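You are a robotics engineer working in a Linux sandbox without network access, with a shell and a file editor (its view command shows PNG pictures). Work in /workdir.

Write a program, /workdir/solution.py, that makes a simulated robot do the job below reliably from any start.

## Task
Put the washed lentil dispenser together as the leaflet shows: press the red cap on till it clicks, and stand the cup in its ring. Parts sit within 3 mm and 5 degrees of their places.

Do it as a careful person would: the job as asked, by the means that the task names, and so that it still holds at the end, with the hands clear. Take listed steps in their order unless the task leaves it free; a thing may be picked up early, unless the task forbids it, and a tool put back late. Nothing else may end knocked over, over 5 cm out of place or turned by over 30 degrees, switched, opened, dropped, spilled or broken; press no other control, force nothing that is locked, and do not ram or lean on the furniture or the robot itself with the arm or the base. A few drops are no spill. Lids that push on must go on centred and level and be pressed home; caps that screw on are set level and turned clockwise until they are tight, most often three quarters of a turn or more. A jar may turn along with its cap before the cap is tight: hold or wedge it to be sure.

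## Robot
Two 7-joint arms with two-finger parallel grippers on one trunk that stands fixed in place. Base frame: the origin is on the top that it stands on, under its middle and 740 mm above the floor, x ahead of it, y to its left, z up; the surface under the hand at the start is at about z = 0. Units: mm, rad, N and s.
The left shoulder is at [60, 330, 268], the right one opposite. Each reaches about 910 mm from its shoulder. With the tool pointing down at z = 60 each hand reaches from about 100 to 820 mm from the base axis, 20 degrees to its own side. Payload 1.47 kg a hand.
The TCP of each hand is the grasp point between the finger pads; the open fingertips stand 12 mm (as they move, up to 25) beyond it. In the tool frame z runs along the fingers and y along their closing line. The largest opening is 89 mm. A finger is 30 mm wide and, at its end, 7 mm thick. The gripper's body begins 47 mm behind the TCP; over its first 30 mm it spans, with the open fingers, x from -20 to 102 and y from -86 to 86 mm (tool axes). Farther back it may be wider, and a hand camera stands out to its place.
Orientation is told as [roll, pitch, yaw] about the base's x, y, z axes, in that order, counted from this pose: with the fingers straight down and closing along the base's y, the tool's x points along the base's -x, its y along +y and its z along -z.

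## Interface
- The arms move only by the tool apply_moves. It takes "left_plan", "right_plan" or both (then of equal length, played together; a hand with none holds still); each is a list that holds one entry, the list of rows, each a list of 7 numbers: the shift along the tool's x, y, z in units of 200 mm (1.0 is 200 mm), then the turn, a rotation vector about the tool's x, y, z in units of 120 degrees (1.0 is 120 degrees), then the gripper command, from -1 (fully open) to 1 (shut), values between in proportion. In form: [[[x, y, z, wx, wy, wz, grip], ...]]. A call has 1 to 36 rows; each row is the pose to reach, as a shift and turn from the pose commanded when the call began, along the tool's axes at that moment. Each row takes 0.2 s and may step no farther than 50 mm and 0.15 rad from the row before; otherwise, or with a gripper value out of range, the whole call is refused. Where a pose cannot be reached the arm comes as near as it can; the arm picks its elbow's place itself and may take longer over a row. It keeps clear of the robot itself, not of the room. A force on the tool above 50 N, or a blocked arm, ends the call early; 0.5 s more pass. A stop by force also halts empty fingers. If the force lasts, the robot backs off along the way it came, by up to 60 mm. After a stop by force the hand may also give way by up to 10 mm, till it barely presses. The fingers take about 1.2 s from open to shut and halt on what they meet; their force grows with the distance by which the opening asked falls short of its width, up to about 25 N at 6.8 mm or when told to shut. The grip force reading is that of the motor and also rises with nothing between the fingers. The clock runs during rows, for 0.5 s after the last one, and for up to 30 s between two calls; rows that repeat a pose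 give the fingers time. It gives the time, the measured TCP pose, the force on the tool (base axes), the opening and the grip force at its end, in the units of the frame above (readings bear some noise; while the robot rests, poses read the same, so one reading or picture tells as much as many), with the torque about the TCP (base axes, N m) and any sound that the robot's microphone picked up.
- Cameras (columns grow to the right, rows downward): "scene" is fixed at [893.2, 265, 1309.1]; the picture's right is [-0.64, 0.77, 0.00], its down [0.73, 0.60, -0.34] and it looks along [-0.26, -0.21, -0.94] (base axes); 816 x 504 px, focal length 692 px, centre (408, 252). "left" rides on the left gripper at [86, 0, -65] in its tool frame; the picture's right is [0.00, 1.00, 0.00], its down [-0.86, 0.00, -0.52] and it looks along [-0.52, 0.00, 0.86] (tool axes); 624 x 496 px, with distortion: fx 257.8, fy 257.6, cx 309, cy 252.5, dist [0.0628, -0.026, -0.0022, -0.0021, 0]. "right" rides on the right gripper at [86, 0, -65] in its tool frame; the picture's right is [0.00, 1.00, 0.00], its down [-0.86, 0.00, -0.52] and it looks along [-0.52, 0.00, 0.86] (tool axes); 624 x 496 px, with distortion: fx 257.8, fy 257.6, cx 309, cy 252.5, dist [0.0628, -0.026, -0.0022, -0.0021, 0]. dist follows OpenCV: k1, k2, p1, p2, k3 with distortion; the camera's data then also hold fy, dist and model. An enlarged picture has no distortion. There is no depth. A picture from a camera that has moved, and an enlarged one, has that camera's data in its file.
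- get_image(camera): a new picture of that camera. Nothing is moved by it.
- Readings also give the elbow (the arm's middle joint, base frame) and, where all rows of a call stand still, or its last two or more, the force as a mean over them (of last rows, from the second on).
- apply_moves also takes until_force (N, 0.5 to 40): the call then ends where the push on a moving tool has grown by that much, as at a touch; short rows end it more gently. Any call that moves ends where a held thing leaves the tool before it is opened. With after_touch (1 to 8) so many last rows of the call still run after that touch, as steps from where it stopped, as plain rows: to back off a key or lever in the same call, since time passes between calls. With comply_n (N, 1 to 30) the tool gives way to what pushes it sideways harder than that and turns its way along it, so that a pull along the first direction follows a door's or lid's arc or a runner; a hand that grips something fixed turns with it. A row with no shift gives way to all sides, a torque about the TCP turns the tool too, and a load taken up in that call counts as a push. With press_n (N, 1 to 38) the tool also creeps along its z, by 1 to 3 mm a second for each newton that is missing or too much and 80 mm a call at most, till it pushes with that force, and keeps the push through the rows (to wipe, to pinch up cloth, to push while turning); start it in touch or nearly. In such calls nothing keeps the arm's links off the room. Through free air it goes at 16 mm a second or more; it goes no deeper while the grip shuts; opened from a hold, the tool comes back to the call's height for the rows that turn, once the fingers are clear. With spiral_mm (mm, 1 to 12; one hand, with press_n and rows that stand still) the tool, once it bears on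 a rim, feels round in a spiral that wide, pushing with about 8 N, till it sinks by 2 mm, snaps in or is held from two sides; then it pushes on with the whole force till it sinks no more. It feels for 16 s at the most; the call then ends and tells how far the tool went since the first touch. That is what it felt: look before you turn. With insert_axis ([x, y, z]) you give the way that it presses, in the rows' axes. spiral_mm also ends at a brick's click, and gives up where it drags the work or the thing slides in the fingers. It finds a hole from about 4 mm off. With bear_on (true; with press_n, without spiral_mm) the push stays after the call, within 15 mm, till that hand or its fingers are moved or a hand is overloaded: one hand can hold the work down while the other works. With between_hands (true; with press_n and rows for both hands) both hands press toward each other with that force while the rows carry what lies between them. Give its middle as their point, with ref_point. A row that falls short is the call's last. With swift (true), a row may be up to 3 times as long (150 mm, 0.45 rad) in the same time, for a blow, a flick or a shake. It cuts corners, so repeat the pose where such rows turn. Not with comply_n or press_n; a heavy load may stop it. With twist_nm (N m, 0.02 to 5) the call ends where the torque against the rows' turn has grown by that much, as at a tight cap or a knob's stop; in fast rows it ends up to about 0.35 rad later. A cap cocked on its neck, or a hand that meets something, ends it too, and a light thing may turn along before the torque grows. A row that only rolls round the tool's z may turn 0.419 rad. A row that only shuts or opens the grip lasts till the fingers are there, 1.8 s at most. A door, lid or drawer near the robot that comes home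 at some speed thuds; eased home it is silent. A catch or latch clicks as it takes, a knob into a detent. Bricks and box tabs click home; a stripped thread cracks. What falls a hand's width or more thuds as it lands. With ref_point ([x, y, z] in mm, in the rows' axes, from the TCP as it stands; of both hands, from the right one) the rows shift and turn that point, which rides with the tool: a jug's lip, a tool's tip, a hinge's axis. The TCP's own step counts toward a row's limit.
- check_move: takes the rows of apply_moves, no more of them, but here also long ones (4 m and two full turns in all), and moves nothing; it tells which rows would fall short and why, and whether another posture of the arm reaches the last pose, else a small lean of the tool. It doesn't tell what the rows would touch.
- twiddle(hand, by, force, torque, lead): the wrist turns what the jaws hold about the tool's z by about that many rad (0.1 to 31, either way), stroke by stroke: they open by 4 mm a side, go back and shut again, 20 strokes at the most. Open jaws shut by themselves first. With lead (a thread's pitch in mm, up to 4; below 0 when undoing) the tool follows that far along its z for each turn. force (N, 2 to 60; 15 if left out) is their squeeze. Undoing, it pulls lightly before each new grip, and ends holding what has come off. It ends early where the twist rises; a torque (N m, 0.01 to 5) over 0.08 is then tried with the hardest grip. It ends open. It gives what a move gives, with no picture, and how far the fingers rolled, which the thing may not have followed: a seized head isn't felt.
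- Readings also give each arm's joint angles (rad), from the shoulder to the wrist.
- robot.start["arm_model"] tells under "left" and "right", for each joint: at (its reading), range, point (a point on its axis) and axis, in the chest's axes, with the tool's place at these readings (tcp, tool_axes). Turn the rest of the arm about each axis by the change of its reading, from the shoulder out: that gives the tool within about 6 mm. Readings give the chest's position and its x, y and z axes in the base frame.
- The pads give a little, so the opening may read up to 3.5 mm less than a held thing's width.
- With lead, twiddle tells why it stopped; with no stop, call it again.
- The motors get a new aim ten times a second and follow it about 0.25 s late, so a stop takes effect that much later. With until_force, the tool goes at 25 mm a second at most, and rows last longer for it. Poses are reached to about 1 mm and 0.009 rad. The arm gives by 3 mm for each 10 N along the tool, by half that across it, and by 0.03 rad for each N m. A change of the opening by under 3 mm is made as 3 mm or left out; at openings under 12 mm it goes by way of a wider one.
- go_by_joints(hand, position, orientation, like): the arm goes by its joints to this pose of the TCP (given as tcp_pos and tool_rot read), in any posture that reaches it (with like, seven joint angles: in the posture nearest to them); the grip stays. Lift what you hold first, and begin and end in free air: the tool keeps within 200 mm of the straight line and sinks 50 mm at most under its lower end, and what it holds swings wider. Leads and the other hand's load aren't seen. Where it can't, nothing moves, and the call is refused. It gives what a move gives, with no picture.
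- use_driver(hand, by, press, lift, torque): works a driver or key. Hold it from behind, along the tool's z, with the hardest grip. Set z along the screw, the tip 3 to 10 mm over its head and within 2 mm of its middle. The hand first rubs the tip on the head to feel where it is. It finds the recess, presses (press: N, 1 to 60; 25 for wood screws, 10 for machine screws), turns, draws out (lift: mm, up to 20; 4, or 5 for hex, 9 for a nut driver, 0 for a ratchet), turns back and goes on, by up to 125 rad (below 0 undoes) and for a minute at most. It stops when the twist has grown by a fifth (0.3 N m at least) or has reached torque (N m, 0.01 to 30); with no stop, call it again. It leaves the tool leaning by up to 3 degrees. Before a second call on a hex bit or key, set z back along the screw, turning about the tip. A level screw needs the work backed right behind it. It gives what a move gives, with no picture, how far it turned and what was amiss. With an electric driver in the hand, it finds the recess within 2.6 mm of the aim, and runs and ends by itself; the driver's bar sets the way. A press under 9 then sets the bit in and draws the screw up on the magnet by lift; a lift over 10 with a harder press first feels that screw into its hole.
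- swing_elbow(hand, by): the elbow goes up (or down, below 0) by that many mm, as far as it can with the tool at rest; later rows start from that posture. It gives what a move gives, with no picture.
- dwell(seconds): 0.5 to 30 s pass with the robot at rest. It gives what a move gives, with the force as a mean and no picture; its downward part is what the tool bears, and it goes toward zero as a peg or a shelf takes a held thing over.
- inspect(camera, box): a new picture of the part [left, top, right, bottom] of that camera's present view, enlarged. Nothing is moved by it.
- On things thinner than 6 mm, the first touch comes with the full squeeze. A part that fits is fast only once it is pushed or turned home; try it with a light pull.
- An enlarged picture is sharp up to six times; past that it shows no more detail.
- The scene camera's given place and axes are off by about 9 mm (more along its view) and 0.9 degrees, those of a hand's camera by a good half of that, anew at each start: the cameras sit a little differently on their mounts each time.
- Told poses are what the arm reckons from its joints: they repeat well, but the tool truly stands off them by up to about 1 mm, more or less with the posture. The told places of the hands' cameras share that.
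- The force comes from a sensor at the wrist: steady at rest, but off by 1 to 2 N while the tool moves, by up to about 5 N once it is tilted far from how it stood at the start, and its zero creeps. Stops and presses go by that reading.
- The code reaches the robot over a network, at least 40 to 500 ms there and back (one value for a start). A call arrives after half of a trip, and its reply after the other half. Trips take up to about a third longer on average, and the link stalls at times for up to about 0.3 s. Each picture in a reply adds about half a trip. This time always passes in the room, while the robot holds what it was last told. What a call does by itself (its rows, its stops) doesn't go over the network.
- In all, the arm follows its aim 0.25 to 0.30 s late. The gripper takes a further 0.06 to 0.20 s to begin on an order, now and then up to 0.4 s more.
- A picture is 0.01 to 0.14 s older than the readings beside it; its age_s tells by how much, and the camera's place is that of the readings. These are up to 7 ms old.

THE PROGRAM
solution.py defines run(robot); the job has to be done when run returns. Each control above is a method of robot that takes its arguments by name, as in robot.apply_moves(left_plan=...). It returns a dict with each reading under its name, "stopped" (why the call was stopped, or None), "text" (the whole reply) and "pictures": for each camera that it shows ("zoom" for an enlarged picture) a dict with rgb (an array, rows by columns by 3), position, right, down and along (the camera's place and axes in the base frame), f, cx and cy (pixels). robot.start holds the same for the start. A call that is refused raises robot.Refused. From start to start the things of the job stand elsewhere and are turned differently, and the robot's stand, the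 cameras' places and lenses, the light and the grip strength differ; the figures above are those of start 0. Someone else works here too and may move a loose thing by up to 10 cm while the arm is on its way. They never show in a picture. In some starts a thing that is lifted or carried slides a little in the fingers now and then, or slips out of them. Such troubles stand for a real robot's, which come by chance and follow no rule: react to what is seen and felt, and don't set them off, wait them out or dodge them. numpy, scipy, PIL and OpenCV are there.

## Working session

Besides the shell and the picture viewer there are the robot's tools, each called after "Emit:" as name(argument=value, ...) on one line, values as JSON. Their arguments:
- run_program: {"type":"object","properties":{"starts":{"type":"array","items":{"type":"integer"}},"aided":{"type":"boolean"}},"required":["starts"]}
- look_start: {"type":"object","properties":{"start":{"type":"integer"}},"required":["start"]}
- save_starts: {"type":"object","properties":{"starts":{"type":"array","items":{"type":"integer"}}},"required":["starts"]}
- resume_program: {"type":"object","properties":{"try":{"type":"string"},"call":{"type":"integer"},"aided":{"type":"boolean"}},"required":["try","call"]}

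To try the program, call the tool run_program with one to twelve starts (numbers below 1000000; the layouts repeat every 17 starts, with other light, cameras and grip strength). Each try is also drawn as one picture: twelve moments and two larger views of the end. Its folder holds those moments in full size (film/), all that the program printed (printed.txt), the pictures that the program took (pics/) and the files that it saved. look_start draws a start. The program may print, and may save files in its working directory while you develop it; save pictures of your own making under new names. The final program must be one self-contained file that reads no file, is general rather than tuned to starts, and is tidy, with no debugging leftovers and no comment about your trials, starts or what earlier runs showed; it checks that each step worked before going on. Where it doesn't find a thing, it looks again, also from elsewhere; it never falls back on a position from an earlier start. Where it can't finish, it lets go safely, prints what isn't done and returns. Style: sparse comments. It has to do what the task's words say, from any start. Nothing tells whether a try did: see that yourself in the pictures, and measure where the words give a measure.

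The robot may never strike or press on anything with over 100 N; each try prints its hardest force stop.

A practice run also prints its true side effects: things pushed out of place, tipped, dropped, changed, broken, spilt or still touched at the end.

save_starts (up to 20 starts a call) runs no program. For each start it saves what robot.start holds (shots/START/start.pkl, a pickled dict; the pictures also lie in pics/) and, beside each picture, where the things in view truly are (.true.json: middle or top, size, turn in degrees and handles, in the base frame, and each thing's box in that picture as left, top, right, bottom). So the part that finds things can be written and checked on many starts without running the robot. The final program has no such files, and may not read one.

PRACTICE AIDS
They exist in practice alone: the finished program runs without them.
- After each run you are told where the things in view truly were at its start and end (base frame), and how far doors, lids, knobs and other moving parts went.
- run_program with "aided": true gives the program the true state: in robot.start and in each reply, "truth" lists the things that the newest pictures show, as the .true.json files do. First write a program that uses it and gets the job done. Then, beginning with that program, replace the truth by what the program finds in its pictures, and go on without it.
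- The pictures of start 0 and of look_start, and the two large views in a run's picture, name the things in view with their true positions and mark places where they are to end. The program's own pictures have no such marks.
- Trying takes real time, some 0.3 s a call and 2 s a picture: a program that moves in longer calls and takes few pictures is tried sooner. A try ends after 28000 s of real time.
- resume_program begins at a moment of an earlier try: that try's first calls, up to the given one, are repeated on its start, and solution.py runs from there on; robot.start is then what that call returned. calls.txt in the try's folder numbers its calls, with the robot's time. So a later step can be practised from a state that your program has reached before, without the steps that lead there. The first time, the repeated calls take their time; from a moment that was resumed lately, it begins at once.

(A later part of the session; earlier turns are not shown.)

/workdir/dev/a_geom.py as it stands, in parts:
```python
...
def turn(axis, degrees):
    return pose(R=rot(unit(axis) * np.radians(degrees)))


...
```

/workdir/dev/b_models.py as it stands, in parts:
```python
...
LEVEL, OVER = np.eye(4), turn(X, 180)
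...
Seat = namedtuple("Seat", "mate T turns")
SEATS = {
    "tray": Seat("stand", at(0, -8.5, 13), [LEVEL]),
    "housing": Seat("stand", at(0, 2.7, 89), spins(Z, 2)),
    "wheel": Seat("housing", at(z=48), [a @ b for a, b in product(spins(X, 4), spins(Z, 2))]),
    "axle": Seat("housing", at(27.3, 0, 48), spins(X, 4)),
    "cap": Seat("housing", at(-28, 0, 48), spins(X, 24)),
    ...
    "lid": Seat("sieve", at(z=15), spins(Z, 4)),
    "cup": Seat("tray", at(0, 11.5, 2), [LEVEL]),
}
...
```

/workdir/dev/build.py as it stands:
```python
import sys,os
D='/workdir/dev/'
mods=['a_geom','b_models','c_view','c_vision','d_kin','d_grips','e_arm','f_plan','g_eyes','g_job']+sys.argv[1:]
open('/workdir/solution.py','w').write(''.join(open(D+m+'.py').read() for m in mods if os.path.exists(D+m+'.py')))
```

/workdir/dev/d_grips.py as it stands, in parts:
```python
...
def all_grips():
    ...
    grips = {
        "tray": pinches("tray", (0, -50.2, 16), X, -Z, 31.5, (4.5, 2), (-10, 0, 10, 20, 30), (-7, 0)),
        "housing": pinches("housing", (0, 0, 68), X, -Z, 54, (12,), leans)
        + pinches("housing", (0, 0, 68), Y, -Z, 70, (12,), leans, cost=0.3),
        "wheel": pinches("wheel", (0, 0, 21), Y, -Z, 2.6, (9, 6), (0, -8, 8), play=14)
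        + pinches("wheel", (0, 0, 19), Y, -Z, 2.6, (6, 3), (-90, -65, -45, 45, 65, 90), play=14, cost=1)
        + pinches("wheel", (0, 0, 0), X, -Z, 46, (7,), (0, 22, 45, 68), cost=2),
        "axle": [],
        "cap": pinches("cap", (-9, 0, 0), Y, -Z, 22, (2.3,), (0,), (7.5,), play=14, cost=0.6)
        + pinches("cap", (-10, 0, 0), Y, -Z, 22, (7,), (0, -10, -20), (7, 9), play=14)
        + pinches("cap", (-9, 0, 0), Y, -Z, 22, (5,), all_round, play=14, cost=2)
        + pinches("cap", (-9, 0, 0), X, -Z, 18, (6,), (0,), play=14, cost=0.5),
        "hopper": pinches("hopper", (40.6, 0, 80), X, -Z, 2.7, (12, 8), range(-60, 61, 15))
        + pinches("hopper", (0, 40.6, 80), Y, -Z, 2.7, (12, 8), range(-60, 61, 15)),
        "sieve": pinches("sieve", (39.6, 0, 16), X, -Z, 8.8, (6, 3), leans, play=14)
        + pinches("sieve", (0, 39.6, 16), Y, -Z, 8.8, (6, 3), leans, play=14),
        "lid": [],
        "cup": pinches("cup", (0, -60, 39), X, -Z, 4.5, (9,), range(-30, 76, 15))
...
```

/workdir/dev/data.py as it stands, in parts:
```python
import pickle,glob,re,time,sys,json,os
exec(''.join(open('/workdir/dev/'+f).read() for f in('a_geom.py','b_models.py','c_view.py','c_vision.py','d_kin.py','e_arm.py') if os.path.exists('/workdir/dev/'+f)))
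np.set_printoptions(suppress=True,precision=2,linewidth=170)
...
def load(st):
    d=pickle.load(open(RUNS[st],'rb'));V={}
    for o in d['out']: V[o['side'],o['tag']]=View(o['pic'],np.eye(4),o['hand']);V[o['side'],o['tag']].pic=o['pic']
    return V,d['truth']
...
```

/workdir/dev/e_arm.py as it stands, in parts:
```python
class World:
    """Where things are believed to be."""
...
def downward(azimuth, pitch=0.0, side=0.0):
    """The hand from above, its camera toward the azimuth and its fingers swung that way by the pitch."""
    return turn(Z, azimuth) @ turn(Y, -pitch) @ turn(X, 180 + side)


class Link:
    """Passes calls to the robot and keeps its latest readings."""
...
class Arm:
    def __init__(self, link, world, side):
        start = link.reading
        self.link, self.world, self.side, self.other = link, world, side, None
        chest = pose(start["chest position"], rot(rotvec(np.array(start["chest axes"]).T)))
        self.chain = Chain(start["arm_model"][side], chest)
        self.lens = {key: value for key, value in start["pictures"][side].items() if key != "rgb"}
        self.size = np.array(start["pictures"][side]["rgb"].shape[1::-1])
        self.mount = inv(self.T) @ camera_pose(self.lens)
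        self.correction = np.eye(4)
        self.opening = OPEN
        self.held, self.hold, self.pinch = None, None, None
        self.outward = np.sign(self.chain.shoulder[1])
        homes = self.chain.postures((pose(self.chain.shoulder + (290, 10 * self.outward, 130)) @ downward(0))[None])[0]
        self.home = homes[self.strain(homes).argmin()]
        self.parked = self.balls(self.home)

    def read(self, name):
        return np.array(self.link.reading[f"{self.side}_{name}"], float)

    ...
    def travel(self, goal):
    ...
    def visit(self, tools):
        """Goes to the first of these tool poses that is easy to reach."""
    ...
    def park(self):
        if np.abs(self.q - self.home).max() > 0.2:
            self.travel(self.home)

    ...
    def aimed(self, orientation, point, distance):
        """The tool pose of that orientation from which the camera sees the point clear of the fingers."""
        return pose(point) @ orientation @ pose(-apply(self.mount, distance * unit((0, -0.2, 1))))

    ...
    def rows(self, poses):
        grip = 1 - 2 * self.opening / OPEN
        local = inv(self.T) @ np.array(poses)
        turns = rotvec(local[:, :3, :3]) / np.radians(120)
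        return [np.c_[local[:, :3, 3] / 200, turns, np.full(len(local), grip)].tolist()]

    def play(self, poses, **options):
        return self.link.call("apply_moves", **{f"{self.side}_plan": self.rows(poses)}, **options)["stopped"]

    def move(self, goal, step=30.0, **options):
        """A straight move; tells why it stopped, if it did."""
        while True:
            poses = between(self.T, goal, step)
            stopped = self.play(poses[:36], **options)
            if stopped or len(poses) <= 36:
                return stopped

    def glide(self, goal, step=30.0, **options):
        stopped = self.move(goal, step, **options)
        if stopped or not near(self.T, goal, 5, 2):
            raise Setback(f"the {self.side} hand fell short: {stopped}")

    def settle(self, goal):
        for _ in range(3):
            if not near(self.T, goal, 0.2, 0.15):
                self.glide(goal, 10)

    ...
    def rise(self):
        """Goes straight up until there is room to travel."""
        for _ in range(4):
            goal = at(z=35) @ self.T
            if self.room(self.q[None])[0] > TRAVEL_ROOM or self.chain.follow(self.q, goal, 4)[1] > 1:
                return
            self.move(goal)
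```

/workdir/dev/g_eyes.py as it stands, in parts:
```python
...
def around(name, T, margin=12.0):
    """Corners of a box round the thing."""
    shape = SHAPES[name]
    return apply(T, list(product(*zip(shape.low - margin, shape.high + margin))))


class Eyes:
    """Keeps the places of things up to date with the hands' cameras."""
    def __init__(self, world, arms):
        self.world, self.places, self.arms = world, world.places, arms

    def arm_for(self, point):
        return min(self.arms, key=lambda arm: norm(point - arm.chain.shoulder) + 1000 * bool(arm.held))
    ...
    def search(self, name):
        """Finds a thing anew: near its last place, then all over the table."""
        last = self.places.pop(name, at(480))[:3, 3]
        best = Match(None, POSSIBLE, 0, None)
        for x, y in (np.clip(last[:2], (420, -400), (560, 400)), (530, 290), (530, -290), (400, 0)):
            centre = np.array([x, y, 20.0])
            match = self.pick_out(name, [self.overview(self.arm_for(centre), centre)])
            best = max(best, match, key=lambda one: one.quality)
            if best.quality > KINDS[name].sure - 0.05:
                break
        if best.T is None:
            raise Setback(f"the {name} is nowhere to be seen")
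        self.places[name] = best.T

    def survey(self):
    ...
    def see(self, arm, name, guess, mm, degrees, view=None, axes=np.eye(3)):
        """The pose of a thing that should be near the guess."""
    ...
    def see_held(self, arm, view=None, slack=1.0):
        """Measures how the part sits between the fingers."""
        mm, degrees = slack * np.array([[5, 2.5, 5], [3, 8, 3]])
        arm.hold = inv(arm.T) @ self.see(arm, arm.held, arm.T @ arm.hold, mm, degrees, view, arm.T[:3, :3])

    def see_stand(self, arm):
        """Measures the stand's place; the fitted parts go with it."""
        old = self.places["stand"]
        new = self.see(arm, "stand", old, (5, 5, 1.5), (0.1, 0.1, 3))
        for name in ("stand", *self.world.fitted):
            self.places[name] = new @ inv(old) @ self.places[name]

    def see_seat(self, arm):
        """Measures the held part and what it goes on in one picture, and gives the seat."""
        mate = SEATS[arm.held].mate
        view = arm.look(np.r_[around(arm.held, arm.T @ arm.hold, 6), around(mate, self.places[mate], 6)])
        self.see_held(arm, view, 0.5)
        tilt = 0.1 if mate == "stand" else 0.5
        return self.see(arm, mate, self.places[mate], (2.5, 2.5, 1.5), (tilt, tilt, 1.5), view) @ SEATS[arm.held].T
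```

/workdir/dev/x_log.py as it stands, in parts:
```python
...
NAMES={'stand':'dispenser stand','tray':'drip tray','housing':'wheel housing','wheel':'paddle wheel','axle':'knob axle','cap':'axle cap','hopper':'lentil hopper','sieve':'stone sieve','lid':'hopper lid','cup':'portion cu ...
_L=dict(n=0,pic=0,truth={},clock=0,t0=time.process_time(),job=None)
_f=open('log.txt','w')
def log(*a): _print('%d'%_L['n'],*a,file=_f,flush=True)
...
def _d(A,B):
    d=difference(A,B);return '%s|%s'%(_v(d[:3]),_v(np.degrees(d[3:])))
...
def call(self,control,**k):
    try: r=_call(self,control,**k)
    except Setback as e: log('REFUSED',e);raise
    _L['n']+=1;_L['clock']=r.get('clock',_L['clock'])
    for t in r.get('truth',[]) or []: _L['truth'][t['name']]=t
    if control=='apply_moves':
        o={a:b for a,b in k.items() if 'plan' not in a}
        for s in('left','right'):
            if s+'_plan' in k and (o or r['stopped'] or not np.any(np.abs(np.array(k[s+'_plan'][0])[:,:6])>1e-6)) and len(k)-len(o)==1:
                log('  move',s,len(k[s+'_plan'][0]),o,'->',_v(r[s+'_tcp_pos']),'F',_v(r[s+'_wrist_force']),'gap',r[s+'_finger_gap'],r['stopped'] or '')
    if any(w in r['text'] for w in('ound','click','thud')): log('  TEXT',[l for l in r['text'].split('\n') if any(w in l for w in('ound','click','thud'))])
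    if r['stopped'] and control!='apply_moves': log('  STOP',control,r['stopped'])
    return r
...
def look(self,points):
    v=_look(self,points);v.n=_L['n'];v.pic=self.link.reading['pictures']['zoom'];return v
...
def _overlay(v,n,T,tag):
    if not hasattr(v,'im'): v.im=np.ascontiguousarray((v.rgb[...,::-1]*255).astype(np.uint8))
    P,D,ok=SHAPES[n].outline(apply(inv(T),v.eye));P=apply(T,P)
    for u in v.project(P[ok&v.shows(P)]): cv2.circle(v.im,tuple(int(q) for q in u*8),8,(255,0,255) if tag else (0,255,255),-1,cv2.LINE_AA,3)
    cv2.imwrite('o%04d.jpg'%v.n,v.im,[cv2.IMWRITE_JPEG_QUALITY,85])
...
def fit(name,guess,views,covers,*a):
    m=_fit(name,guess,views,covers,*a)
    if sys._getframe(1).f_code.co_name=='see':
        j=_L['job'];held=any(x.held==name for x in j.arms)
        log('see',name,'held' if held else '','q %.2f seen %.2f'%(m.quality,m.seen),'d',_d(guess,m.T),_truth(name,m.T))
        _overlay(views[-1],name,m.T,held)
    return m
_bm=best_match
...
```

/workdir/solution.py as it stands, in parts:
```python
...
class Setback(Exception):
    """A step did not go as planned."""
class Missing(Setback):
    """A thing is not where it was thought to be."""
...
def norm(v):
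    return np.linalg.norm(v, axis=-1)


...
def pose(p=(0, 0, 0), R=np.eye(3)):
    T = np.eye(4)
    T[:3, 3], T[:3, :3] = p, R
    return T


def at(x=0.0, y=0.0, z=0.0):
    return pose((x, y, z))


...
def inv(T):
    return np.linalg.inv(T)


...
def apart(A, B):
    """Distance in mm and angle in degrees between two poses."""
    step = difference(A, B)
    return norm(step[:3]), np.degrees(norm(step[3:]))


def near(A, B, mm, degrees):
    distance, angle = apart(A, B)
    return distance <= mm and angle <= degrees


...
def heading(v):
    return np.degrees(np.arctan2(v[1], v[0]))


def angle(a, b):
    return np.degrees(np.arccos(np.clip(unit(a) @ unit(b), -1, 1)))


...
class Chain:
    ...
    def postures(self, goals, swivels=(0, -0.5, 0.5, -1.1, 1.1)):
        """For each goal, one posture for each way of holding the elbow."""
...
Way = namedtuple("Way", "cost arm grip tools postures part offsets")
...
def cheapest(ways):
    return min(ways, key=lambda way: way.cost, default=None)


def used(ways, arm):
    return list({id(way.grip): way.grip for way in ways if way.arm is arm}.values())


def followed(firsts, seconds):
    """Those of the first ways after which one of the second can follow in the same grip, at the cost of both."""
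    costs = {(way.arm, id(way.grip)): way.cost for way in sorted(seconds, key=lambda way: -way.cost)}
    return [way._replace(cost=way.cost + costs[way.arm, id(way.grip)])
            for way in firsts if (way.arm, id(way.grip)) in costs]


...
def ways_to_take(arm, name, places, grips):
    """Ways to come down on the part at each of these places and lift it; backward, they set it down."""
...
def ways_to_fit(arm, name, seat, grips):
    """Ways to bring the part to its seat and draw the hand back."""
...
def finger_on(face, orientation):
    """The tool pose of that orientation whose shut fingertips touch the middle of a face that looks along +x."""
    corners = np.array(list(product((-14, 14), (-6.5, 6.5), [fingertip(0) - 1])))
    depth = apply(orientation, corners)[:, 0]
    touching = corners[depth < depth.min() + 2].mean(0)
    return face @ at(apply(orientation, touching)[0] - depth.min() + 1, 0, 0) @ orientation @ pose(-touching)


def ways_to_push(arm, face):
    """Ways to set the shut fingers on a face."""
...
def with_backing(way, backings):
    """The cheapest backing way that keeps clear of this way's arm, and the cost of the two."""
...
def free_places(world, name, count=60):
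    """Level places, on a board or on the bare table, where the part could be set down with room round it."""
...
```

```bash
cd /workdir/dev; cp g_job.py old_g_job.txt; cat > g_job.py <<'E'


# ---------------------------------------------------------------- the job

TRIAL_OFFSETS = [(0, 0), (0, 0), (1, 0), (-1, 0), (0, 1), (0, -1), (1.2, 1.2), (-1.2, -1.2), (1.2, -1.2), (-1.2, 1.2)]


def aligned(name, T, reference):
    """The same pose of the part, counted so that it is turned least from the reference."""
    return min((T @ S for S in SEATS[name].turns), key=lambda one: apart(one, reference)[1])


class Job:
    def __init__(self, robot):
        self.link, self.world = Link(robot), World()
        self.places, self.fitted = self.world.places, self.world.fitted
        self.arms = [Arm(self.link, self.world, side) for side in ("right", "left")]
        self.arms[0].other, self.arms[1].other = self.arms[::-1]
        self.eyes = Eyes(self.world, self.arms)
        self.grips = all_grips()

    def seat(self, name):
        return self.places[SEATS[name].mate] @ SEATS[name].T

    def fits(self, name, grips=None, arms=None):
        ways = []
        for arm in arms or self.arms:
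            own = ways_to_fit(arm, name, self.seat(name), grips or self.grips[name])
            if own and name == "cap":
                backings = ways_to_push(arm.other, self.places["axle"] @ at(22))
                own = [way._replace(cost=with_backing(way, backings)[0]) for way in own]
            ways += [way for way in own if way.cost < np.inf]
        return ways

    def via_table(self, name, takes, fits):
        """One of these grips, and a way to set the part down from it where a grip that fits can take it."""
        spots = free_places(self.world, name)
        retakes = followed([way for arm in self.arms for way in ways_to_take(arm, name, spots, used(fits, arm))], fits)
        for retake in sorted(retakes, key=lambda way: way.cost)[:12]:
            downs = [way for arm in self.arms for way in ways_to_take(arm, name, [retake.part], used(takes, arm))]
            take = cheapest(followed(takes, downs))
            if take:
                return take, cheapest(way for way in downs if way.arm is take.arm and way.grip is take.grip)
        raise Setback(f"no grip takes the {name} to its seat")

    def plan(self, name):
        """A way to take the part, and a way to set it down for another grip if it can't go straight to its seat."""
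        takes = [way for arm in self.arms for way in ways_to_take(arm, name, [self.places[name]], self.grips[name])]
        fits = self.fits(name)
        direct = cheapest(followed(takes, fits))
        return (direct, None) if direct else self.via_table(name, takes, fits)

    def grasp(self, name, arm, grip, part, posture):
        arm.grip(grip.opening)
        arm.travel(posture)
        expected = part
        for back in (85, 35, 0):
            part = self.places[name] = self.eyes.see(arm, name, part, 4, 4)
            if not near(part, expected, 10, 15):
                raise Setback(f"the {name} has moved")
            if back:
                arm.glide(part @ grip.T @ at(z=-back))
        arm.settle(part @ grip.T @ at(z=-35))
        arm.way_out = [arm.T]
        arm.move(part @ grip.T, 3, until_force=6)
        if not near(arm.T, part @ grip.T, 3, 2):
            raise Setback(f"the fingers met something on their way to the {name}")
        part = self.places[name] = self.eyes.see(arm, name, part, 2, 2)
        arm.grip(0)
        if arm.gap < 1 or abs(arm.gap - grip.width) > 5:
            arm.grip(grip.opening)
            raise Missing(name)
        arm.held, arm.hold, arm.pinch, arm.way_out = name, inv(arm.T) @ self.places.pop(name), grip, []

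    def take(self, name, way):
        arm = way.arm
        arm.other.park()
        self.grasp(name, arm, way.grip, way.part, way.postures[0])
        arm.glide(at(z=20) @ arm.T, 4)
        arm.glide(at(z=120) @ arm.T, 20)
        self.eyes.see_held(arm)

    def let_go(self, arm):
        self.places[arm.held] = arm.T @ arm.hold
        arm.held, arm.way_out = None, []
        arm.grip(arm.pinch.opening)
        arm.glide(arm.T @ at(z=-25), 5)
        arm.glide(arm.T @ at(z=-60), 20)

    def set_down(self, way):
        arm = way.arm
        arm.travel(way.postures[-1])
        self.eyes.see_held(arm)
        goal = way.part @ inv(arm.hold)
        arm.glide(at(z=12) @ goal)
        arm.move(at(z=-2) @ goal, 1.5, until_force=5)
        self.let_go(arm)
        arm.rise()

    def line_up(self, arm, S, offset):
        """Brings the held part to this offset from its seat, by sight, and gives the seat."""
        for _ in range(3):
            seat = self.eyes.see_seat(arm)
            there = near(arm.T @ arm.hold, seat @ pose(offset) @ S, 1, 0.7)
            arm.settle(seat @ pose(offset) @ S @ inv(arm.hold))
            if there:
                break
        return seat

    def push_home(self, arm, seat, axis, step=1.5, **options):
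        """Pushes the held part along the axis as far as its seat; tells how far short it stays."""
        def short():
            return (seat - arm.T @ arm.hold)[:3, 3] @ axis

        for _ in range(2):
            if short() > 1.5:
                arm.move(pose((short() + 1) * axis) @ arm.T, step, **{"until_force": 5, **options})
        return short()

    def lower(self, arm, seat):
        return self.push_home(arm, seat, -Z) < 2.5

    def slide_tray(self, arm, seat):
        arm.move(at(z=(seat - arm.T @ arm.hold)[2, 3] + 2.5) @ arm.T, 3, until_force=5)
        return self.push_home(arm, seat, seat[:3, 1], 4, until_force=8, comply_n=3) < 3.5 and self.lower(arm, seat)

    def thread_axle(self, arm, seat):
        """The collar enters only when centred and barely pressed, so the last stretch is made weaving."""
        axis, rest = -seat[:3, 0], arm.force
        if self.push_home(arm, seat @ at(6), axis, 2, until_force=4) > 2:
            return False
        phases = np.arange(1, 13) * np.pi / 6
        weave = np.c_[-phases / 6, np.sin(phases), 1.5 * np.sin(2 * phases)] @ seat[:3, :3].T
        for _ in range(12):
            if (arm.T @ arm.hold - seat)[:3, 3] @ axis > 1.8 or (rest - arm.force) @ axis > 4:
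                break
            arm.nudge(weave)
        arm.nudge([-0.5 * max(0, (rest - arm.force) @ axis) * axis] * 2)
        return True

    def back_knob(self, way):
        """Sets the other hand's shut fingers on the knob's face."""
        arm = way.arm.other
        backing = with_backing(way, ways_to_push(arm, self.places["axle"] @ at(22)))[1]
        arm.grip(0)
        arm.travel(backing.postures[0])
        face = self.eyes.see(arm, "axle", self.places["axle"], 2, 0.5) @ at(22)
        arm.glide(finger_on(face @ at(18), backing.part))
        arm.way_out = [arm.T]
        arm.settle(finger_on(face @ at(4), backing.part))
        arm.glide(finger_on(face, backing.part), 1)

    def squeeze(self, arm, axis, force):
        """Both hands work toward that force between them and keep their lines; tells whether it clicked."""
        hands = {arm: axis, arm.other: -axis}
        lines = {hand: hand.T for hand in hands}
        for _ in range(25):
            pushes = {hand: (hand.rest - hand.force) @ inward for hand, inward in hands.items()}
            missing = force - np.mean(list(pushes.values()))
            if abs(missing) < 1.2:
                break
            step = np.clip(0.45 * missing, -2.5, 1.3)
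            give = (lines[arm.other] - arm.other.T)[:3, 3] @ -axis
            plans = {}
            for hand, inward in hands.items():
                depth = (hand.T - lines[hand])[:3, 3] @ inward
                advance = step + np.clip(0.7 * give, -1.3, 1.3) * (-1 if hand is arm else 1)
                plans[f"{hand.side}_plan"] = hand.rows([pose((depth + advance) * inward) @ lines[hand]] * 3)
            heard = self.link.call("apply_moves", **plans)["text"]
            log("sq", *[(hand.T - lines[hand])[:3, 3] @ np.array([axis, np.cross(Z, axis), Z]).T for hand in hands], *["%.1f" % ((hand.rest - hand.force) @ inward) for hand, inward in hands.items()])
            if "click" in heard:
                return True
        return False

    def press_cap(self, arm, seat):
        axis = seat[:3, 0]
        for hand in self.arms:
            hand.rest = hand.force
        for depth in (-9, -6):
            arm.move(pose(((seat @ at(depth) - arm.T @ arm.hold)[:3, 3] @ axis) * axis) @ arm.T, 1.5)
            log("poke", depth, (inv(seat) @ arm.T @ arm.hold)[:3, 3], (arm.rest - arm.force) @ axis)
            if (arm.rest - arm.force) @ axis > 1.5:
                return False
        clicked = self.squeeze(arm, axis, 34)
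        self.squeeze(arm, axis, 0)
        return clicked

    def insert(self, way):
        """From the line-up place into the seat, with new tries a little to each side; then lets go and looks."""
        arm, name, offset = way.arm, way.arm.held, np.array(way.offsets[-1])
        enter = {"tray": self.slide_tray, "axle": self.thread_axle, "cap": self.press_cap}.get(name, self.lower)
        for a, b in TRIAL_OFFSETS:
            aside = (0, b, a + 0.5) if name in ("axle", "cap") else (a, b, 0)
            seat = self.line_up(arm, way.part, offset + aside)
            arm.way_out.append(arm.T)
            if enter(arm, seat):
                break
            log("blocked", name, (inv(seat) @ arm.T @ arm.hold)[:3, 3])
            arm.glide(arm.way_out.pop(), 5)
        else:
            raise Setback(f"the {name} does not go in")
        log("entered", name, (inv(seat) @ arm.T @ arm.hold)[:3, 3])
        self.let_go(arm)
        self.confirm(arm, name)

    def confirm(self, arm, name):
        """Looks whether the part sits in its place, and counts it as fitted if so."""
        arm.rise()
        if name == "axle":
            self.eyes.face(arm, self.places[name][:3, 3], heading(self.places[name][:3, 1]))
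        self.eyes.see_stand(arm)
        mate = SEATS[name].mate
        view = arm.look(np.r_[around(name, self.places[name]), around(mate, self.places[mate], 4)])
        seat = self.eyes.see_mate(arm, name, view)
        T = self.places[name] = aligned(name, self.eyes.see(arm, name, self.places[name], 3, 3, view), seat)
        log("confirm", name, _d(LEVEL, inv(seat) @ T))
        shift = (inv(seat) @ T)[:3, 3]
        turned = angle(T[:3, 0], seat[:3, 0]) if name in ("wheel", "axle", "cap") else apart(T, seat)[1]
        if norm(shift) > 2.8 or turned > 4 or (name == "axle" and shift[0] > 1.8):
            raise Setback(f"the {name} is not home")
        self.fitted.append(name)

    def install(self, way):
        arm, name = way.arm, way.arm.held
        if name == "cap":
            arm.park()
            self.back_knob(way)
        else:
            arm.other.park()
        arm.travel(way.postures[0])
        self.eyes.see_held(arm)
        self.eyes.see_stand(arm)
        for offset in way.offsets:
            arm.way_out.append(arm.T)
            arm.glide(self.seat(name) @ pose(offset) @ way.part @ inv(arm.hold), 12)
            if offset is way.offsets[-2]:
                self.eyes.see_seat(arm)
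        self.insert(way)

    def reseat(self, name):
        """Takes a part that sits badly where it is, and puts it in anew."""
        way = cheapest(self.fits(name))
        if not way:
            raise Setback(f"no grip fits the {name} where it is")
        way.arm.other.park()
        if name == "cap":
            way.arm.park()
            self.back_knob(way)
        part = aligned(name, self.places[name], self.seat(name) @ way.part)
        self.grasp(name, way.arm, way.grip, part, way.postures[-1])
        way.arm.glide(pose(self.seat(name)[:3, :3] @ way.offsets[-1]) @ way.arm.T, 4)
        self.insert(way)

    def advance(self, name):
        """One go at the part, from wherever it is now."""
        holder = next((arm for arm in self.arms if arm.held), None)
        if not holder:
            if name not in self.places:
                self.eyes.search(name)
            if near(aligned(name, self.places[name], self.seat(name)), self.seat(name), 25, 15):
                return self.reseat(name)
            take, down = self.plan(name)
            self.take(name, take)
            if down:
                return self.set_down(down)
            holder = take.arm
        grip = holder.pinch._replace(T=inv(holder.hold))
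        way = cheapest(self.fits(name, [grip], [holder]))
        if way:
            return self.install(way)
        self.set_down(self.via_table(name, [Way(0, holder, grip, None, None, None, None)], self.fits(name))[1])

    def withdraw(self):
        """Takes both hands out into the open; a part that has left the fingers is noted as lying below them."""
        self.link.call("dwell", seconds=1.5)
        for arm in self.arms:
            if arm.held and arm.gap < 1:
                self.eyes.lost[arm.held], arm.held = arm.T @ arm.hold, None
            while arm.way_out:
                arm.move(arm.way_out.pop(), 6, until_force=12)
            arm.rise()

    def do(self, name):
        for _ in range(8):
            try:
                self.advance(name)
            except Setback as setback:
                print(f"{name}: {setback}")
                self.withdraw()
                if isinstance(setback, Missing) and setback.name in self.places:
                    self.eyes.search(setback.name)
            if name in self.fitted:
                return self.withdraw()
        raise Setback(f"the {name} could not be fitted")


def run(robot):
    job = Job(robot)
    job.eyes.survey()
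    for name in list(SEATS)[len(job.fitted):]:
        job.do(name)
    for arm in job.arms:
        arm.park()
E
python - <<'E'
s=open('e_arm.py').read()
s=s.replace('''        self.held, self.hold, self.pinch = None, None, None
''','''        self.held, self.hold, self.pinch = None, None, None
        self.way_out, self.rest = [], np.zeros(3)
''')
s=s.replace('''    def move(self, goal, step=30.0, **options):''','''    def nudge(self, shifts):
        """Rows that count from the pose last commanded, so that a push is kept."""
        self.play([pose(shift) @ self.T for shift in shifts])

    def move(self, goal, step=30.0, **options):''')
open('e_arm.py','w').write(s)
s=open('g_eyes.py').read()
s=s.replace('''        self.world, self.places, self.arms = world, world.places, arms
''','''        self.world, self.places, self.arms = world, world.places, arms
        self.lost = {}
''')
s=s.replace('''last = self.places.pop(name, at(480))[:3, 3]''','''last = self.places.pop(name, self.lost.get(name, at(480)))[:3, 3]''')
i=s.index('    def see_seat')
s=s[:i]+'''    def see_mate(self, arm, name, view):
        """Measures what the part goes on, and gives the seat."""
        mate = SEATS[name].mate
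        tilt = 0.1 if mate == "stand" else 0.3
        self.places[mate] = self.see(arm, mate, self.places[mate], (1.5, 1.5, 0.4), (tilt, tilt, 1.5), view)
        return self.places[mate] @ SEATS[name].T

    def see_seat(self, arm):
        """Measures the held part and what it goes on in one picture, and gives the seat."""
        mate = SEATS[arm.held].mate
        view = arm.look(np.r_[around(arm.held, arm.T @ arm.hold, 6), around(mate, self.places[mate], 6)])
        self.see_held(arm, view, 0.5)
        return self.see_mate(arm, arm.held, view)

    def face(self, arm, point, azimuth):
        """Takes the camera over a point, to see along the azimuth or against it."""
        arm.visit([arm.aimed(downward(azimuth + half + extra, pitch), point, 210)
                   for extra in (0, 30, -30, 90) for pitch in (20, 35) for half in (0, 180)])
'''
open('g_eyes.py','w').write(s)
s=open('b_models.py').read()
s=s.replace('''"tray": Seat("stand", at(0, -8.5, 13), [LEVEL]),''','''"tray": Seat("stand", at(0, -8.5, 14), [LEVEL]),''')
s=s.replace('''"cup": Seat("tray", at(0, 11.5, 2), [LEVEL]),''','''"cup": Seat("stand", at(0, 3, 16), [LEVEL]),''')
open('b_models.py','w').write(s)
s=open('d_grips.py').read()
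s=s.replace('(2.3,), (0,), (7.5,), play=14','(2.3,), (0,), (8.5,), play=14').replace('(0, -10, -20), (7, 9), play=14','(0, -10, -20), (8, 10), play=14')
open('d_grips.py','w').write(s)
s=open('x_log.py').read()
s=s.replace('''        _overlay(views[-1],name,m.T,held)
''','''        _overlay(views[-1],name,m.T,held);v=views[-1]
        pickle.dump(dict(n=v.n,name=name,T=m.T,q=m.quality,held=held,covers=covers,told=v.told,cam=v.T,f=v.f,mid=v.middle,hand=v.hand,truth=_L['truth'].get(NAMES[name]),fitted=list(j.fitted)),_sees);_sees.flush()
''').replace("_f=open('log.txt','w')","_f=open('log.txt','w');_sees=open('sees.pkl','wb')")
open('x_log.py','w').write(s)
E
cp ../runs/013_start10/state0214.pkl resume.pkl; python - <<'E'
import pickle,numpy as np
d=pickle.load(open('/workdir/dev/resume.pkl','rb'));d['places']['housing']=d['places']['housing']@np.diag([-1,-1,1,1]);pickle.dump(d,open('/workdir/dev/resume.pkl','wb'))
E
python build.py x_log; python -c "import ast;ast.parse(open('/workdir/solution.py').read())"
```

```text
(no output)
```

Emit:
resume_program(try="013_start10", call=214, aided=true)

```text
start 10: the program ran to its end; ended at 1608 s after 898 calls; force stops 7, the hardest at 54 N; side effects: disp cap is still touched; picture: runs/025_start10/film.png
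truly, at the start (base frame, mm): dispenser stand middle [471.0, 48.0, 52.0], turned 19.0 degrees; drip tray middle [653.0, -345.0, 20.0], turned -162.0 degrees; wheel housing middle [455.0, 240.0, 49.0], turned 90.0 degrees; paddle wheel middle [456.0, 340.0, 39.0], turned 0.0 degrees; knob axle middle [540.0, 318.0, 28.0], turned 92.0 degrees; lentil hopper middle [368.0, -327.0, 52.0], turned 24.0 degrees; stone sieve middle [569.0, -185.0, 20.0], turned 163.0 degrees; hopper lid middle [637.0, -25.0, 15.0], turned 167.0 degrees; portion cup middle [663.0, 139.0, 24.0], turned 7.0 degrees; axle cap middle [584.0, 231.0, 20.0], turned -179.0 degrees; dispenser leaflet middle [194.0, -13.0, 133.0], turned 90.0 degrees; wheel board middle [525.0, 320.0, 20.0], turned 90.0 degrees; hopper board middle [532.0, -260.0, 5.0], turned 93.0 degrees
truly, at the end (base frame, mm): dispenser stand middle [480.0, 42.0, 52.0], turned 15.0 degrees; drip tray middle [483.0, 33.0, 25.0], turned 15.0 degrees; wheel housing middle [479.0, 44.0, 129.0], turned 15.0 degrees; paddle wheel middle [479.0, 45.0, 137.0], turned 104.0 degrees; knob axle middle [485.0, 46.0, 137.0], turned 105.0 degrees; lentil hopper middle [368.0, -327.0, 52.0], turned 24.0 degrees; stone sieve middle [569.0, -185.0, 20.0], turned 163.0 degrees; hopper lid middle [637.0, -25.0, 15.0], turned 167.0 degrees; portion cup middle [663.0, 139.0, 24.0], turned 7.0 degrees; axle cap middle [339.0, 340.0, 380.0], turned -90.0 degrees; dispenser leaflet middle [194.0, -13.0, 133.0], turned 90.0 degrees; wheel board middle [522.0, 320.0, 20.0], turned 91.0 degrees
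cap: the cap does not go in
cap: the left hand fell short: None
cap: the right hand fell short: None
cap: the axle is not where it should be
<run_path>.Setback: the right arm cannot get there
calls 896 clock 1607.4 cpu 295
```

```bash
cd /workdir/dev; W=170 ./lg 025_start10 36 150 | cut -c1-150 | head -70; grep -c . ../runs/025_start10/log.txt;  grep -E "STOP|SETBACK|PRINT|TEXT|50 N|force on the tool ex" ../runs/025_start10/log.txt | cut -c1-200 | head -20
```

```text
36 see axle held q 0.67 seen 0.41 d 0.2,-0.1,0|0.1,0,0 err -0.7,-0.2,-0.7 y 17.9/-85 t 0.3/90
36 see housing  q 0.49 seen 0.36 d -0.1,-0.1,0.1|0,-0.2,-0.1 err -2.4,-0.1,-0.7 y 17.7/19 t 0.5/0
41 see axle held q 0.66 seen 0.41 d -0.4,0,-0.5|0.1,-0.2,-0.1 err -0.6,-0.8,-0.5 y 17.8/-94 t 0.5/90
41 see housing  q 0.50 seen 0.38 d 0.7,0,-0.4|0,-0.2,0.2 err -1.9,-0.1,-1.1 y 18.0/19 t 0.7/0
45   move left 36 {'until_force': 4} -> 525.3,63,153.1 F 0.5,0.5,-1.1 gap 37.2 
54 entered axle [-1.1 -0.7  0.7]
55   move left 1 {} -> 520.2,60.9,153.6 F 0.4,0,-0.3 gap 56.4 
60 see stand  q 0.67 seen 0.15 d 0.4,0.2,0.1|0,0,0.1 err 0.7,-1.3,-0.6 y 18.5/19 t 0.1/0
61 see housing  q 0.66 seen 0.44 d 0.9,-0.8,0|0,0,0.4 err 0.4,-0.9,-1 y 18.4/19 t 0.6/0
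61 see axle  q 0.49 seen 0.29 d 1.8,0,-0.3|-0.2,0.5,0.7 err -0.1,-0.6,-0.5 y 18.4/-75 t 0.2/90
61 confirm axle -0.4,-0.3,0.2|0.2,0.5,0
62 STATE ['tray', 'housing', 'wheel', 'axle'] ('axle',)
62 PLAN cap left cost 4.3 grip [-17.5   0.   22.7] z [ 0.  0. -1.] lean 0 DOWN None
63   move left 1 {} -> 512.8,0.9,256.7 F 0.7,0.2,-0.1 gap 36.3 
67 see cap  q 0.75 seen 0.72 d -3.4,1.8,1.9|-0.1,0,1.6 err 0.3,-0.7,-0.4 y 91.1/-179 t 0.5/90
70 see cap  q 0.78 seen 0.73 d -0.2,-0.1,0.4|0,0,0.1 err 0.1,-0.8,0 y 91.2/-179 t 0.5/90
73 see cap  q 0.81 seen 0.75 d 0.4,0.1,-0.2|0.1,0,0 err 0.5,-0.6,-0.2 y 91.2/-179 t 0.4/90
77   move left 12 {'until_force': 6} -> 583.3,222.6,42.3 F 0.2,-0.1,-0.1 gap 36.3 
79 see cap  q 0.82 seen 0.80 d 0,0.3,0.1|0.1,0,0 err 0.5,-0.3,-0.1 y 91.2/-179 t 0.3/90
80   move left 1 {} -> 583.2,222.5,42.8 F 0.6,0,0.6 gap 22.0 
84 see cap held q 0.82 seen 0.62 d -0.4,0.4,-0.5|0.2,0,-0.2 err 0.4,0.1,-0.6 y 91.0/-179 t 0.1/90
87   move right 1 {} -> 350.1,-339.5,397.8 F 0.1,0.5,0.4 gap 0.0 
92 see axle  q 0.73 seen 0.24 d 0.1,0.4,-0.1|0,0,0 err -0.1,-0.2,-0.6 y 18.4/-75 t 0.2/90
100 see cap held q 0.82 seen 0.62 d -1,0,1|-0.1,0.1,0.2 err 0.2,-0.7,0.3 y 18.9/109 t 15.2/90
101 see stand  q 0.44 seen 0.30 d 0.3,-0.3,0.5|0,-0.1,0.1 err 0.9,-1.6,0 y 18.7/19 t 0.0/0
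104 see cap held q 0.80 seen 0.60 d 0.1,0.1,-0.1|0,0,0.1 err 0.7,-0.5,0.9 y 18.4/110 t 15.6/91
104 see housing  q 0.82 seen 0.15 d 0.8,0.7,0.2|0,0,-0.3 err 1.3,-0.5,-0.2 y 18.2/19 t 0.7/0
107 see cap held q 0.78 seen 0.61 d -0.2,-0.3,-0.2|-0.1,0.4,-0.1 err -0.3,-1,0.7 y 18.2/109 t 15.3/90
107 see housing  q 0.70 seen 0.12 d 0.5,0,0.1|0,0.2,-0.3 err 2,-0.5,-0.1 y 17.9/19 t 0.5/0
112 see cap held q 0.78 seen 0.62 d -0.2,0,-0.2|0,0,-0.1 err -0.1,-0.6,-0.2 y 17.6/109 t 15.3/90
112 see housing  q 0.79 seen 0.13 d -0.4,-0.3,0|0,0.1,-0.2 err 1.6,-0.8,-0.1 y 17.8/19 t 0.4/0
117 see cap held q 0.77 seen 0.61 d 0.1,0,0.2|0,0.1,0 err 0.2,-0.3,0 y 17.5/109 t 15.3/90
117 see housing  q 0.76 seen 0.13 d -0.1,0.2,0.1|0,0.1,0.1 err 1.5,-0.7,0 y 17.9/19 t 0.3/0
121 poke -9 [-8.4 -0.1  0.4] -0.15699312104669583
122 poke -6 [-6.2 -0.5  1.8] -0.5296273499631352
123 sq [ 1.7  0.1 -0.5] [-0.3 -0.2  0.9] -0.1 2.3
124 sq [ 2.6  0.3 -0.2] [-0.6 -0.   1.3] 1.0 4.4
125 sq [ 3.3 -0.  -0.7] [-0.4 -0.3  0.2] 3.5 5.3
126 sq [ 3.3 -0.3 -0.5] [-0.7 -0.7  0.6] 6.5 8.2
127 sq [ 3.7 -0.8  0. ] [-0.3 -0.4 -0.1] 8.0 9.4
128 sq [ 4.6  0.1 -0.6] [-0.6 -0.6  0.6] 8.9 11.9
129 sq [ 4.8  0.5 -0.3] [-0.3 -1.   0.1] 11.4 13.4
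130 sq [ 4.3 -0.6 -0.1] [-0.5 -0.7  0.4] 14.1 15.7
131 sq [ 4.7 -0.2  0.2] [-0.5 -0.5  0.4] 15.6 18.1
132 sq [ 4.9  0.1 -0.9] [-0.7 -0.2  0.3] 18.3 19.6
133 sq [ 5.7 -0.4 -0.2] [-0.5 -0.7  0.1] 20.2 21.6
134 sq [ 7.3 -0.1  0. ] [-0.9  0.2  1.2] 20.2 21.9
135 sq [ 8.1  0.1 -0.1] [-0.8  0.1  0.8] 22.2 25.2
136 sq [8.9 0.2 0.1] [-0.2 -0.1  0.4] 24.4 25.5
137 sq [ 9.  -0.1  0.2] [-0.4 -0.1  0.6] 26.8 29.1
138 sq [ 8.9 -0.   0. ] [-0.3 -0.4  0.6] 30.8 31.0
139 sq [ 9.1 -0.1  0.2] [-0.3 -0.5  0.6] 33.4 32.5
140 sq [ 0.1  0.2 -0.1] [ 0.3  0.2 -0.5] 28.4 28.0
141 sq [-0.   0.  -0.2] [ 0.4  0.4 -0.7] 23.5 22.7
142 sq [0.2 0.2 0.1] [ 0.6  0.4 -0.7] 16.7 18.1
143 sq [0.5 0.8 0.6] [ 0.5  1.1 -1. ] 12.5 14.2
144 sq [0.4 1.  0.5] [ 0.8  1.4 -1.2] 7.9 9.0
145 sq [0.2 0.5 0.6] [ 0.9  1.1 -1.6] 3.4 6.7
146 sq [-0.1 -0.4  1.1] [ 0.2  0.8 -1. ] -1.6 3.8
146 blocked cap [ 3.  -0.7  3.1]
149 see cap held q 0.81 seen 0.57 d -3.6,-1.5,-1.4|-0.3,1,0 err 0.6,-0.5,0.1 y 17.4/107 t 15.6/89
149 see housing  q 0.75 seen 0.15 d -0.3,-1.2,0|0.1,0,0.1 err 2.2,0.1,0 y 17.9/18 t 0.3/0
679
458 PRINT cap: the cap does not go in
826 PRINT cap: the left hand fell short: None
871 PRINT cap: the right hand fell short: None
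878 PRINT cap: the axle is not where it should be
896 do SETBACK the right arm cannot get there
```

```bash
cd /workdir/dev; W=140 ./lg 025_start10 147 470 "poke|blocked|move|PRINT|see cap" | awk 'NR<=8 || (NR>30 && NR<44)'; grep -n "stop" ../runs/025_start10/calls.txt | head; W=230 ./lg 025_start10 459 900 "stop|PRINT|entered" | grep -v "as much" | head -14
```

```text
149 see cap held q 0.81 seen 0.57 d -3.6,-1.5,-1.4|-0.3,1,0 err 0.6,-0.5,0.1 y 17.4/107 t 15.6/89
154 see cap held q 0.80 seen 0.60 d -0.3,0.2,0|-0.1,0.2,0.3 err 0.3,-0.4,0.1 y 18.1/109 t 15.1/90
159 see cap held q 0.80 seen 0.58 d 0.2,0.2,-0.1|0,0.1,0.1 err 0.7,-0.6,0.2 y 17.1/109 t 15.4/91
163 poke -9 [-10.   -0.7   0.5] -0.46612408605912214
164 poke -6 [-5.8 -0.1  1.1] 0.042686523950813016
190 blocked cap [-1.7 -1.2  2.1]
193 see cap held q 0.80 seen 0.58 d 0.1,-0.2,-0.1|0.2,-0.5,0.3 err 0.4,-0.8,0.4 y 16.7/108 t 15.3/91
197 poke -9 [-9.3 -0.3  1.5] 0.07323986992409104
329 see cap held q 0.80 seen 0.57 d 0,-0.1,-0.1|0.1,-0.4,0.1 err 0.5,-0.7,0.3 y 14.9/107 t 14.7/91
334 see cap held q 0.81 seen 0.56 d -0.2,0.1,-0.1|-0.1,0.3,0 err 0.3,-1,0.2 y 15.4/106 t 14.8/90
338 poke -9 [-8.4 -1.1 -0.4] 0.3681602594438281
339 poke -6 [-6.1 -1.4 -0.6] 0.25469071175604713
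370 blocked cap [ 0.5 -0.1 -0.8]
373 see cap held q 0.79 seen 0.58 d 0.4,-0.1,0.3|0.1,-0.4,0.1 err 0.1,-0.5,0.7 y 15.4/108 t 14.9/91
378 see cap held q 0.80 seen 0.58 d -0.1,0.2,-0.2|0,-0.1,-0.1 err 0.4,-0.4,0.3 y 15.4/106 t 15.0/90
382 poke -9 [-8.9 -1.1  1.5] -0.4703150395685705
383 poke -6 [-6.3 -0.9  1.4] -0.3311862107154221
414 blocked cap [2.7 0.  0.9]
417 see cap held q 0.80 seen 0.58 d 0.2,0.1,0|-0.1,0.3,0.1 err 0,-0.8,0.5 y 15.4/106 t 14.9/90
422 see cap held q 0.80 seen 0.59 d 0,-0.1,0.1|0,0.1,0.1 err 0,-0.6,-0.2 y 15.4/106 t 14.5/90
426 poke -9 [-8.8  1.3 -0.9] 0.49310025500653165
826 PRINT cap: the left hand fell short: None
871 PRINT cap: the right hand fell short: None
878 PRINT cap: the axle is not where it should be
```

```bash
cd /workdir/dev; grep " sq " ../runs/025_start10/log.txt | awk '{a=$(NF-1);b=$NF; if (a>36||b>36||a<-5||b<-5) print}' | head -8; W=140 ./lg 025_start10 164 190 "sq" | awk 'NR%3==0'
python - <<'E'
s=open('g_job.py').read()
i=s.index('    def back_knob');j=s.index('    def insert')
s=s[:i]+'''    def set_finger(self, way, name, face):
        """Sets the hand's shut fingers on an end face of the axle or cap."""
        arm = way.arm
        arm.grip(0)
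        arm.travel(way.postures[0])
        self.places[name] = self.eyes.see(arm, name, self.places[name], 2, 0.5)
        arm.glide(finger_on(self.places[name] @ face @ at(18), way.part))
        arm.way_out, arm.rest = [arm.T], arm.force
        arm.settle(finger_on(self.places[name] @ face @ at(4), way.part))
        arm.glide(finger_on(self.places[name] @ face @ at(1), way.part), 1)

    def back_knob(self, way):
        """Sets the other hand on the knob, clear of this way, so that the axle can't slide out."""
        backing = with_backing(way, ways_to_push(way.arm.other, self.places["axle"] @ KNOB_FACE))[1]
        if not backing:
            raise Setback("no hand can back the knob")
        way.arm.park()
        self.set_finger(backing, "axle", KNOB_FACE)
        return backing

    def squeeze(self, arm, axis, force):
        """Both hands work toward that force between them and keep their lines; tells whether it clicked."""
        hands = {arm: axis, arm.other: -axis}
        lines = {hand: hand.T for hand in hands}
        for _ in range(30):
            push, backing = ((hand.rest - hand.force) @ inward for hand, inward in hands.items())
            missing = force - (push + backing) / 2
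            if abs(missing) < 1.2 or (force and (abs(push - backing) > 7 or (arm.T - lines[arm])[:3, 3] @ axis > 14)):
                break
            step = np.clip(0.45 * missing, -2.5, 1.3)
            forced_back = (arm.other.T - lines[arm.other])[:3, 3] @ axis
            shift = np.clip(0.25 * (backing - push) - 0.7 * max(0, forced_back - 1.5), -1.3, 1.3)
            advances = {arm: step + shift, arm.other: step * (push > 1.5) - shift}
            plans = {}
            for hand, inward in hands.items():
                depth = (hand.T - lines[hand])[:3, 3] @ inward + advances[hand]
                plans[f"{hand.side}_plan"] = hand.rows([pose(depth * inward) @ lines[hand]] * 3)
            reply = self.link.call("apply_moves", **plans)
            log("sq", *[(hand.T - lines[hand])[:3, 3] @ np.array([axis, np.cross(Z, axis), Z]).T for hand in hands], *["%.1f" % ((hand.rest - hand.force) @ inward) for hand, inward in hands.items()])
            if "click" in reply["text"]:
                self.clicked = True
            if reply["stopped"] or (force and self.clicked):
                break

    def start_cap(self, arm, seat):
        """Slips the cap over the pin, as far as it goes with a light push."""
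        axis, arm.rest = seat[:3, 0], arm.force
        for depth in (-9, -6):
            arm.move(pose(((seat @ at(depth) - arm.T @ arm.hold)[:3, 3] @ axis) * axis) @ arm.T, 1.5)
            log("poke", depth, (inv(seat) @ arm.T @ arm.hold)[:3, 3], (arm.rest - arm.force) @ axis)
            if (arm.rest - arm.force) @ axis > 1.5:
                return False
        for force in (6, 0):
            self.squeeze(arm, axis, force)
        return (inv(seat) @ arm.T @ arm.hold)[0, 3] > -6

    def click_cap(self, arm, backing):
        """The cap would slide in a grip, so it is pressed on its end face."""
        push = with_backing(backing, ways_to_push(arm, self.places["cap"] @ CAP_FACE))[1]
        if not push:
            raise Setback("no hand can press the cap")
        arm.rise()
        self.set_finger(push, "cap", CAP_FACE)
        for force in (37, 0):
            self.squeeze(arm, self.seat("cap")[:3, 0], force)
        self.withdraw()
        if not self.clicked:
            raise Setback("the cap did not click")

'''+s[j:]
s=s.replace('"cap": self.press_cap','"cap": self.start_cap')
s=s.replace('''        self.let_go(arm)
        self.confirm(arm, name)
''','''        self.let_go(arm)
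''')
s=s.replace('''        if name == "cap":
            arm.park()
            self.back_knob(way)
        else:
            arm.other.park()
''','''        backing = self.back_knob(way) if name == "cap" else arm.other.park()
''')
s=s.replace('''                self.eyes.see_seat(arm)
        self.insert(way)
''','''                self.eyes.see_seat(arm)
        self.insert(way)
        if name == "cap" and not self.clicked:
            self.click_cap(arm, backing)
        self.confirm(arm, name)
''')
s=s.replace('''        way.arm.other.park()
        if name == "cap":
            way.arm.park()
            self.back_knob(way)
        part = aligned(name, self.places[name], self.seat(name) @ way.part)
        self.grasp(name, way.arm, way.grip, part, way.postures[-1])
        way.arm.glide(pose(self.seat(name)[:3, :3] @ way.offsets[-1]) @ way.arm.T, 4)
        self.insert(way)
''','''        way.arm.other.park()
        if name == "cap":
            self.click_cap(way.arm, self.back_knob(way))
        else:
            part = aligned(name, self.places[name], self.seat(name) @ way.part)
            self.grasp(name, way.arm, way.grip, part, way.postures[-1])
            way.arm.glide(pose(self.seat(name)[:3, :3] @ way.offsets[-1]) @ way.arm.T, 4)
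            self.insert(way)
        self.confirm(way.arm, name)
''')
s=s.replace('self.places["axle"] @ at(22))','self.places["axle"] @ KNOB_FACE)')
s=s.replace('''        self.grips = all_grips()
''','''        self.grips = all_grips()
        self.clicked = False
''')
s=s.replace('TRIAL_OFFSETS = ','KNOB_FACE, CAP_FACE = at(22), turn(Z, 180) @ at(18)\nTRIAL_OFFSETS = ')
open('g_job.py','w').write(s)
s=open('x_log.py').read()
s=s.replace("    if r['stopped'] and control!='apply_moves':","    if r['stopped'] and 'as much as was asked' not in r['stopped']:")
open('x_log.py','w').write(s)
E
grep -n "ways_to_push" -A9 f_plan.py | head -14; cp ../runs/025_start10/state0062.pkl resume.pkl; python build.py x_log
```

```text
291 sq [ 5.  -0.5  0. ] [-0.6 -0.6  0.1] 38.1 24.0
292 sq [ 5.1 -0.4  0.1] [-0.6 -0.6  0.2] 41.0 25.9
293 sq [0. 0. 0.] [ 0.2  0.5 -0.1] 36.1 21.1
353 sq [ 8.4 -0.8  0.8] [-0.4  0.   0.7] 36.7 16.6
354 sq [ 8.6 -0.7  0.9] [-0.4 -0.2  0.8] 40.6 19.1
355 sq [ 8.4 -0.8  0.7] [-0.5  0.1  1.1] 43.7 20.2
398 sq [12.5 -0.7  0.8] [-0.6 -0.3  0.9] 36.8 13.4
399 sq [12.7 -0.7  0.9] [-0.3 -0.   0.8] 39.6 15.2
167 sq [ 2.7  0.1 -0.2] [-0.4 -0.4  0.5] 2.6 5.5
170 sq [ 4.   0.1 -0.1] [-0.3 -0.6  0.2] 9.3 12.5
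173 sq [ 4.   0.2 -0.6] [-0.4 -0.8  0.5] 17.9 18.9
176 sq [ 4.  -0.2 -0.8] [-0.5 -0.5  0.4] 23.7 24.7
179 sq [ 4.4 -0.   0.1] [-0.5 -0.2  1. ] 29.3 29.4
182 sq [0.7 1.  0.5] [ 0.9  1.4 -0.8] 29.4 28.6
185 sq [0.5 0.4 0.3] [ 0.8  0.7 -1.1] 14.0 17.1
188 sq [0.3 0.5 0.7] [ 0.8  1.4 -0.9] 0.5 5.4
74:def ways_to_push(arm, face):
75-    """Ways to set the shut fingers on a face."""
76-    options, shut = [], Grip(None, 0, 0, 0)
77-    for lean, side, roll in product((12, 25, 40, 55), range(-60, 61, 20), range(0, 360, 90)):
78-        orientation = turn(X, side) @ turn(Y, lean) @ downward(roll)
79-        tools = [finger_on(face @ at(*offset), orientation) for offset in ((30, 0, 55), (18, 0, 0), (0, 0, 0))]
80-        options.append(Way(0.3 * (roll == 180), arm, shut, tools, None, orientation, None))
81-    return rate(arm, options, ["axle", "cap"])
82-
83-
```

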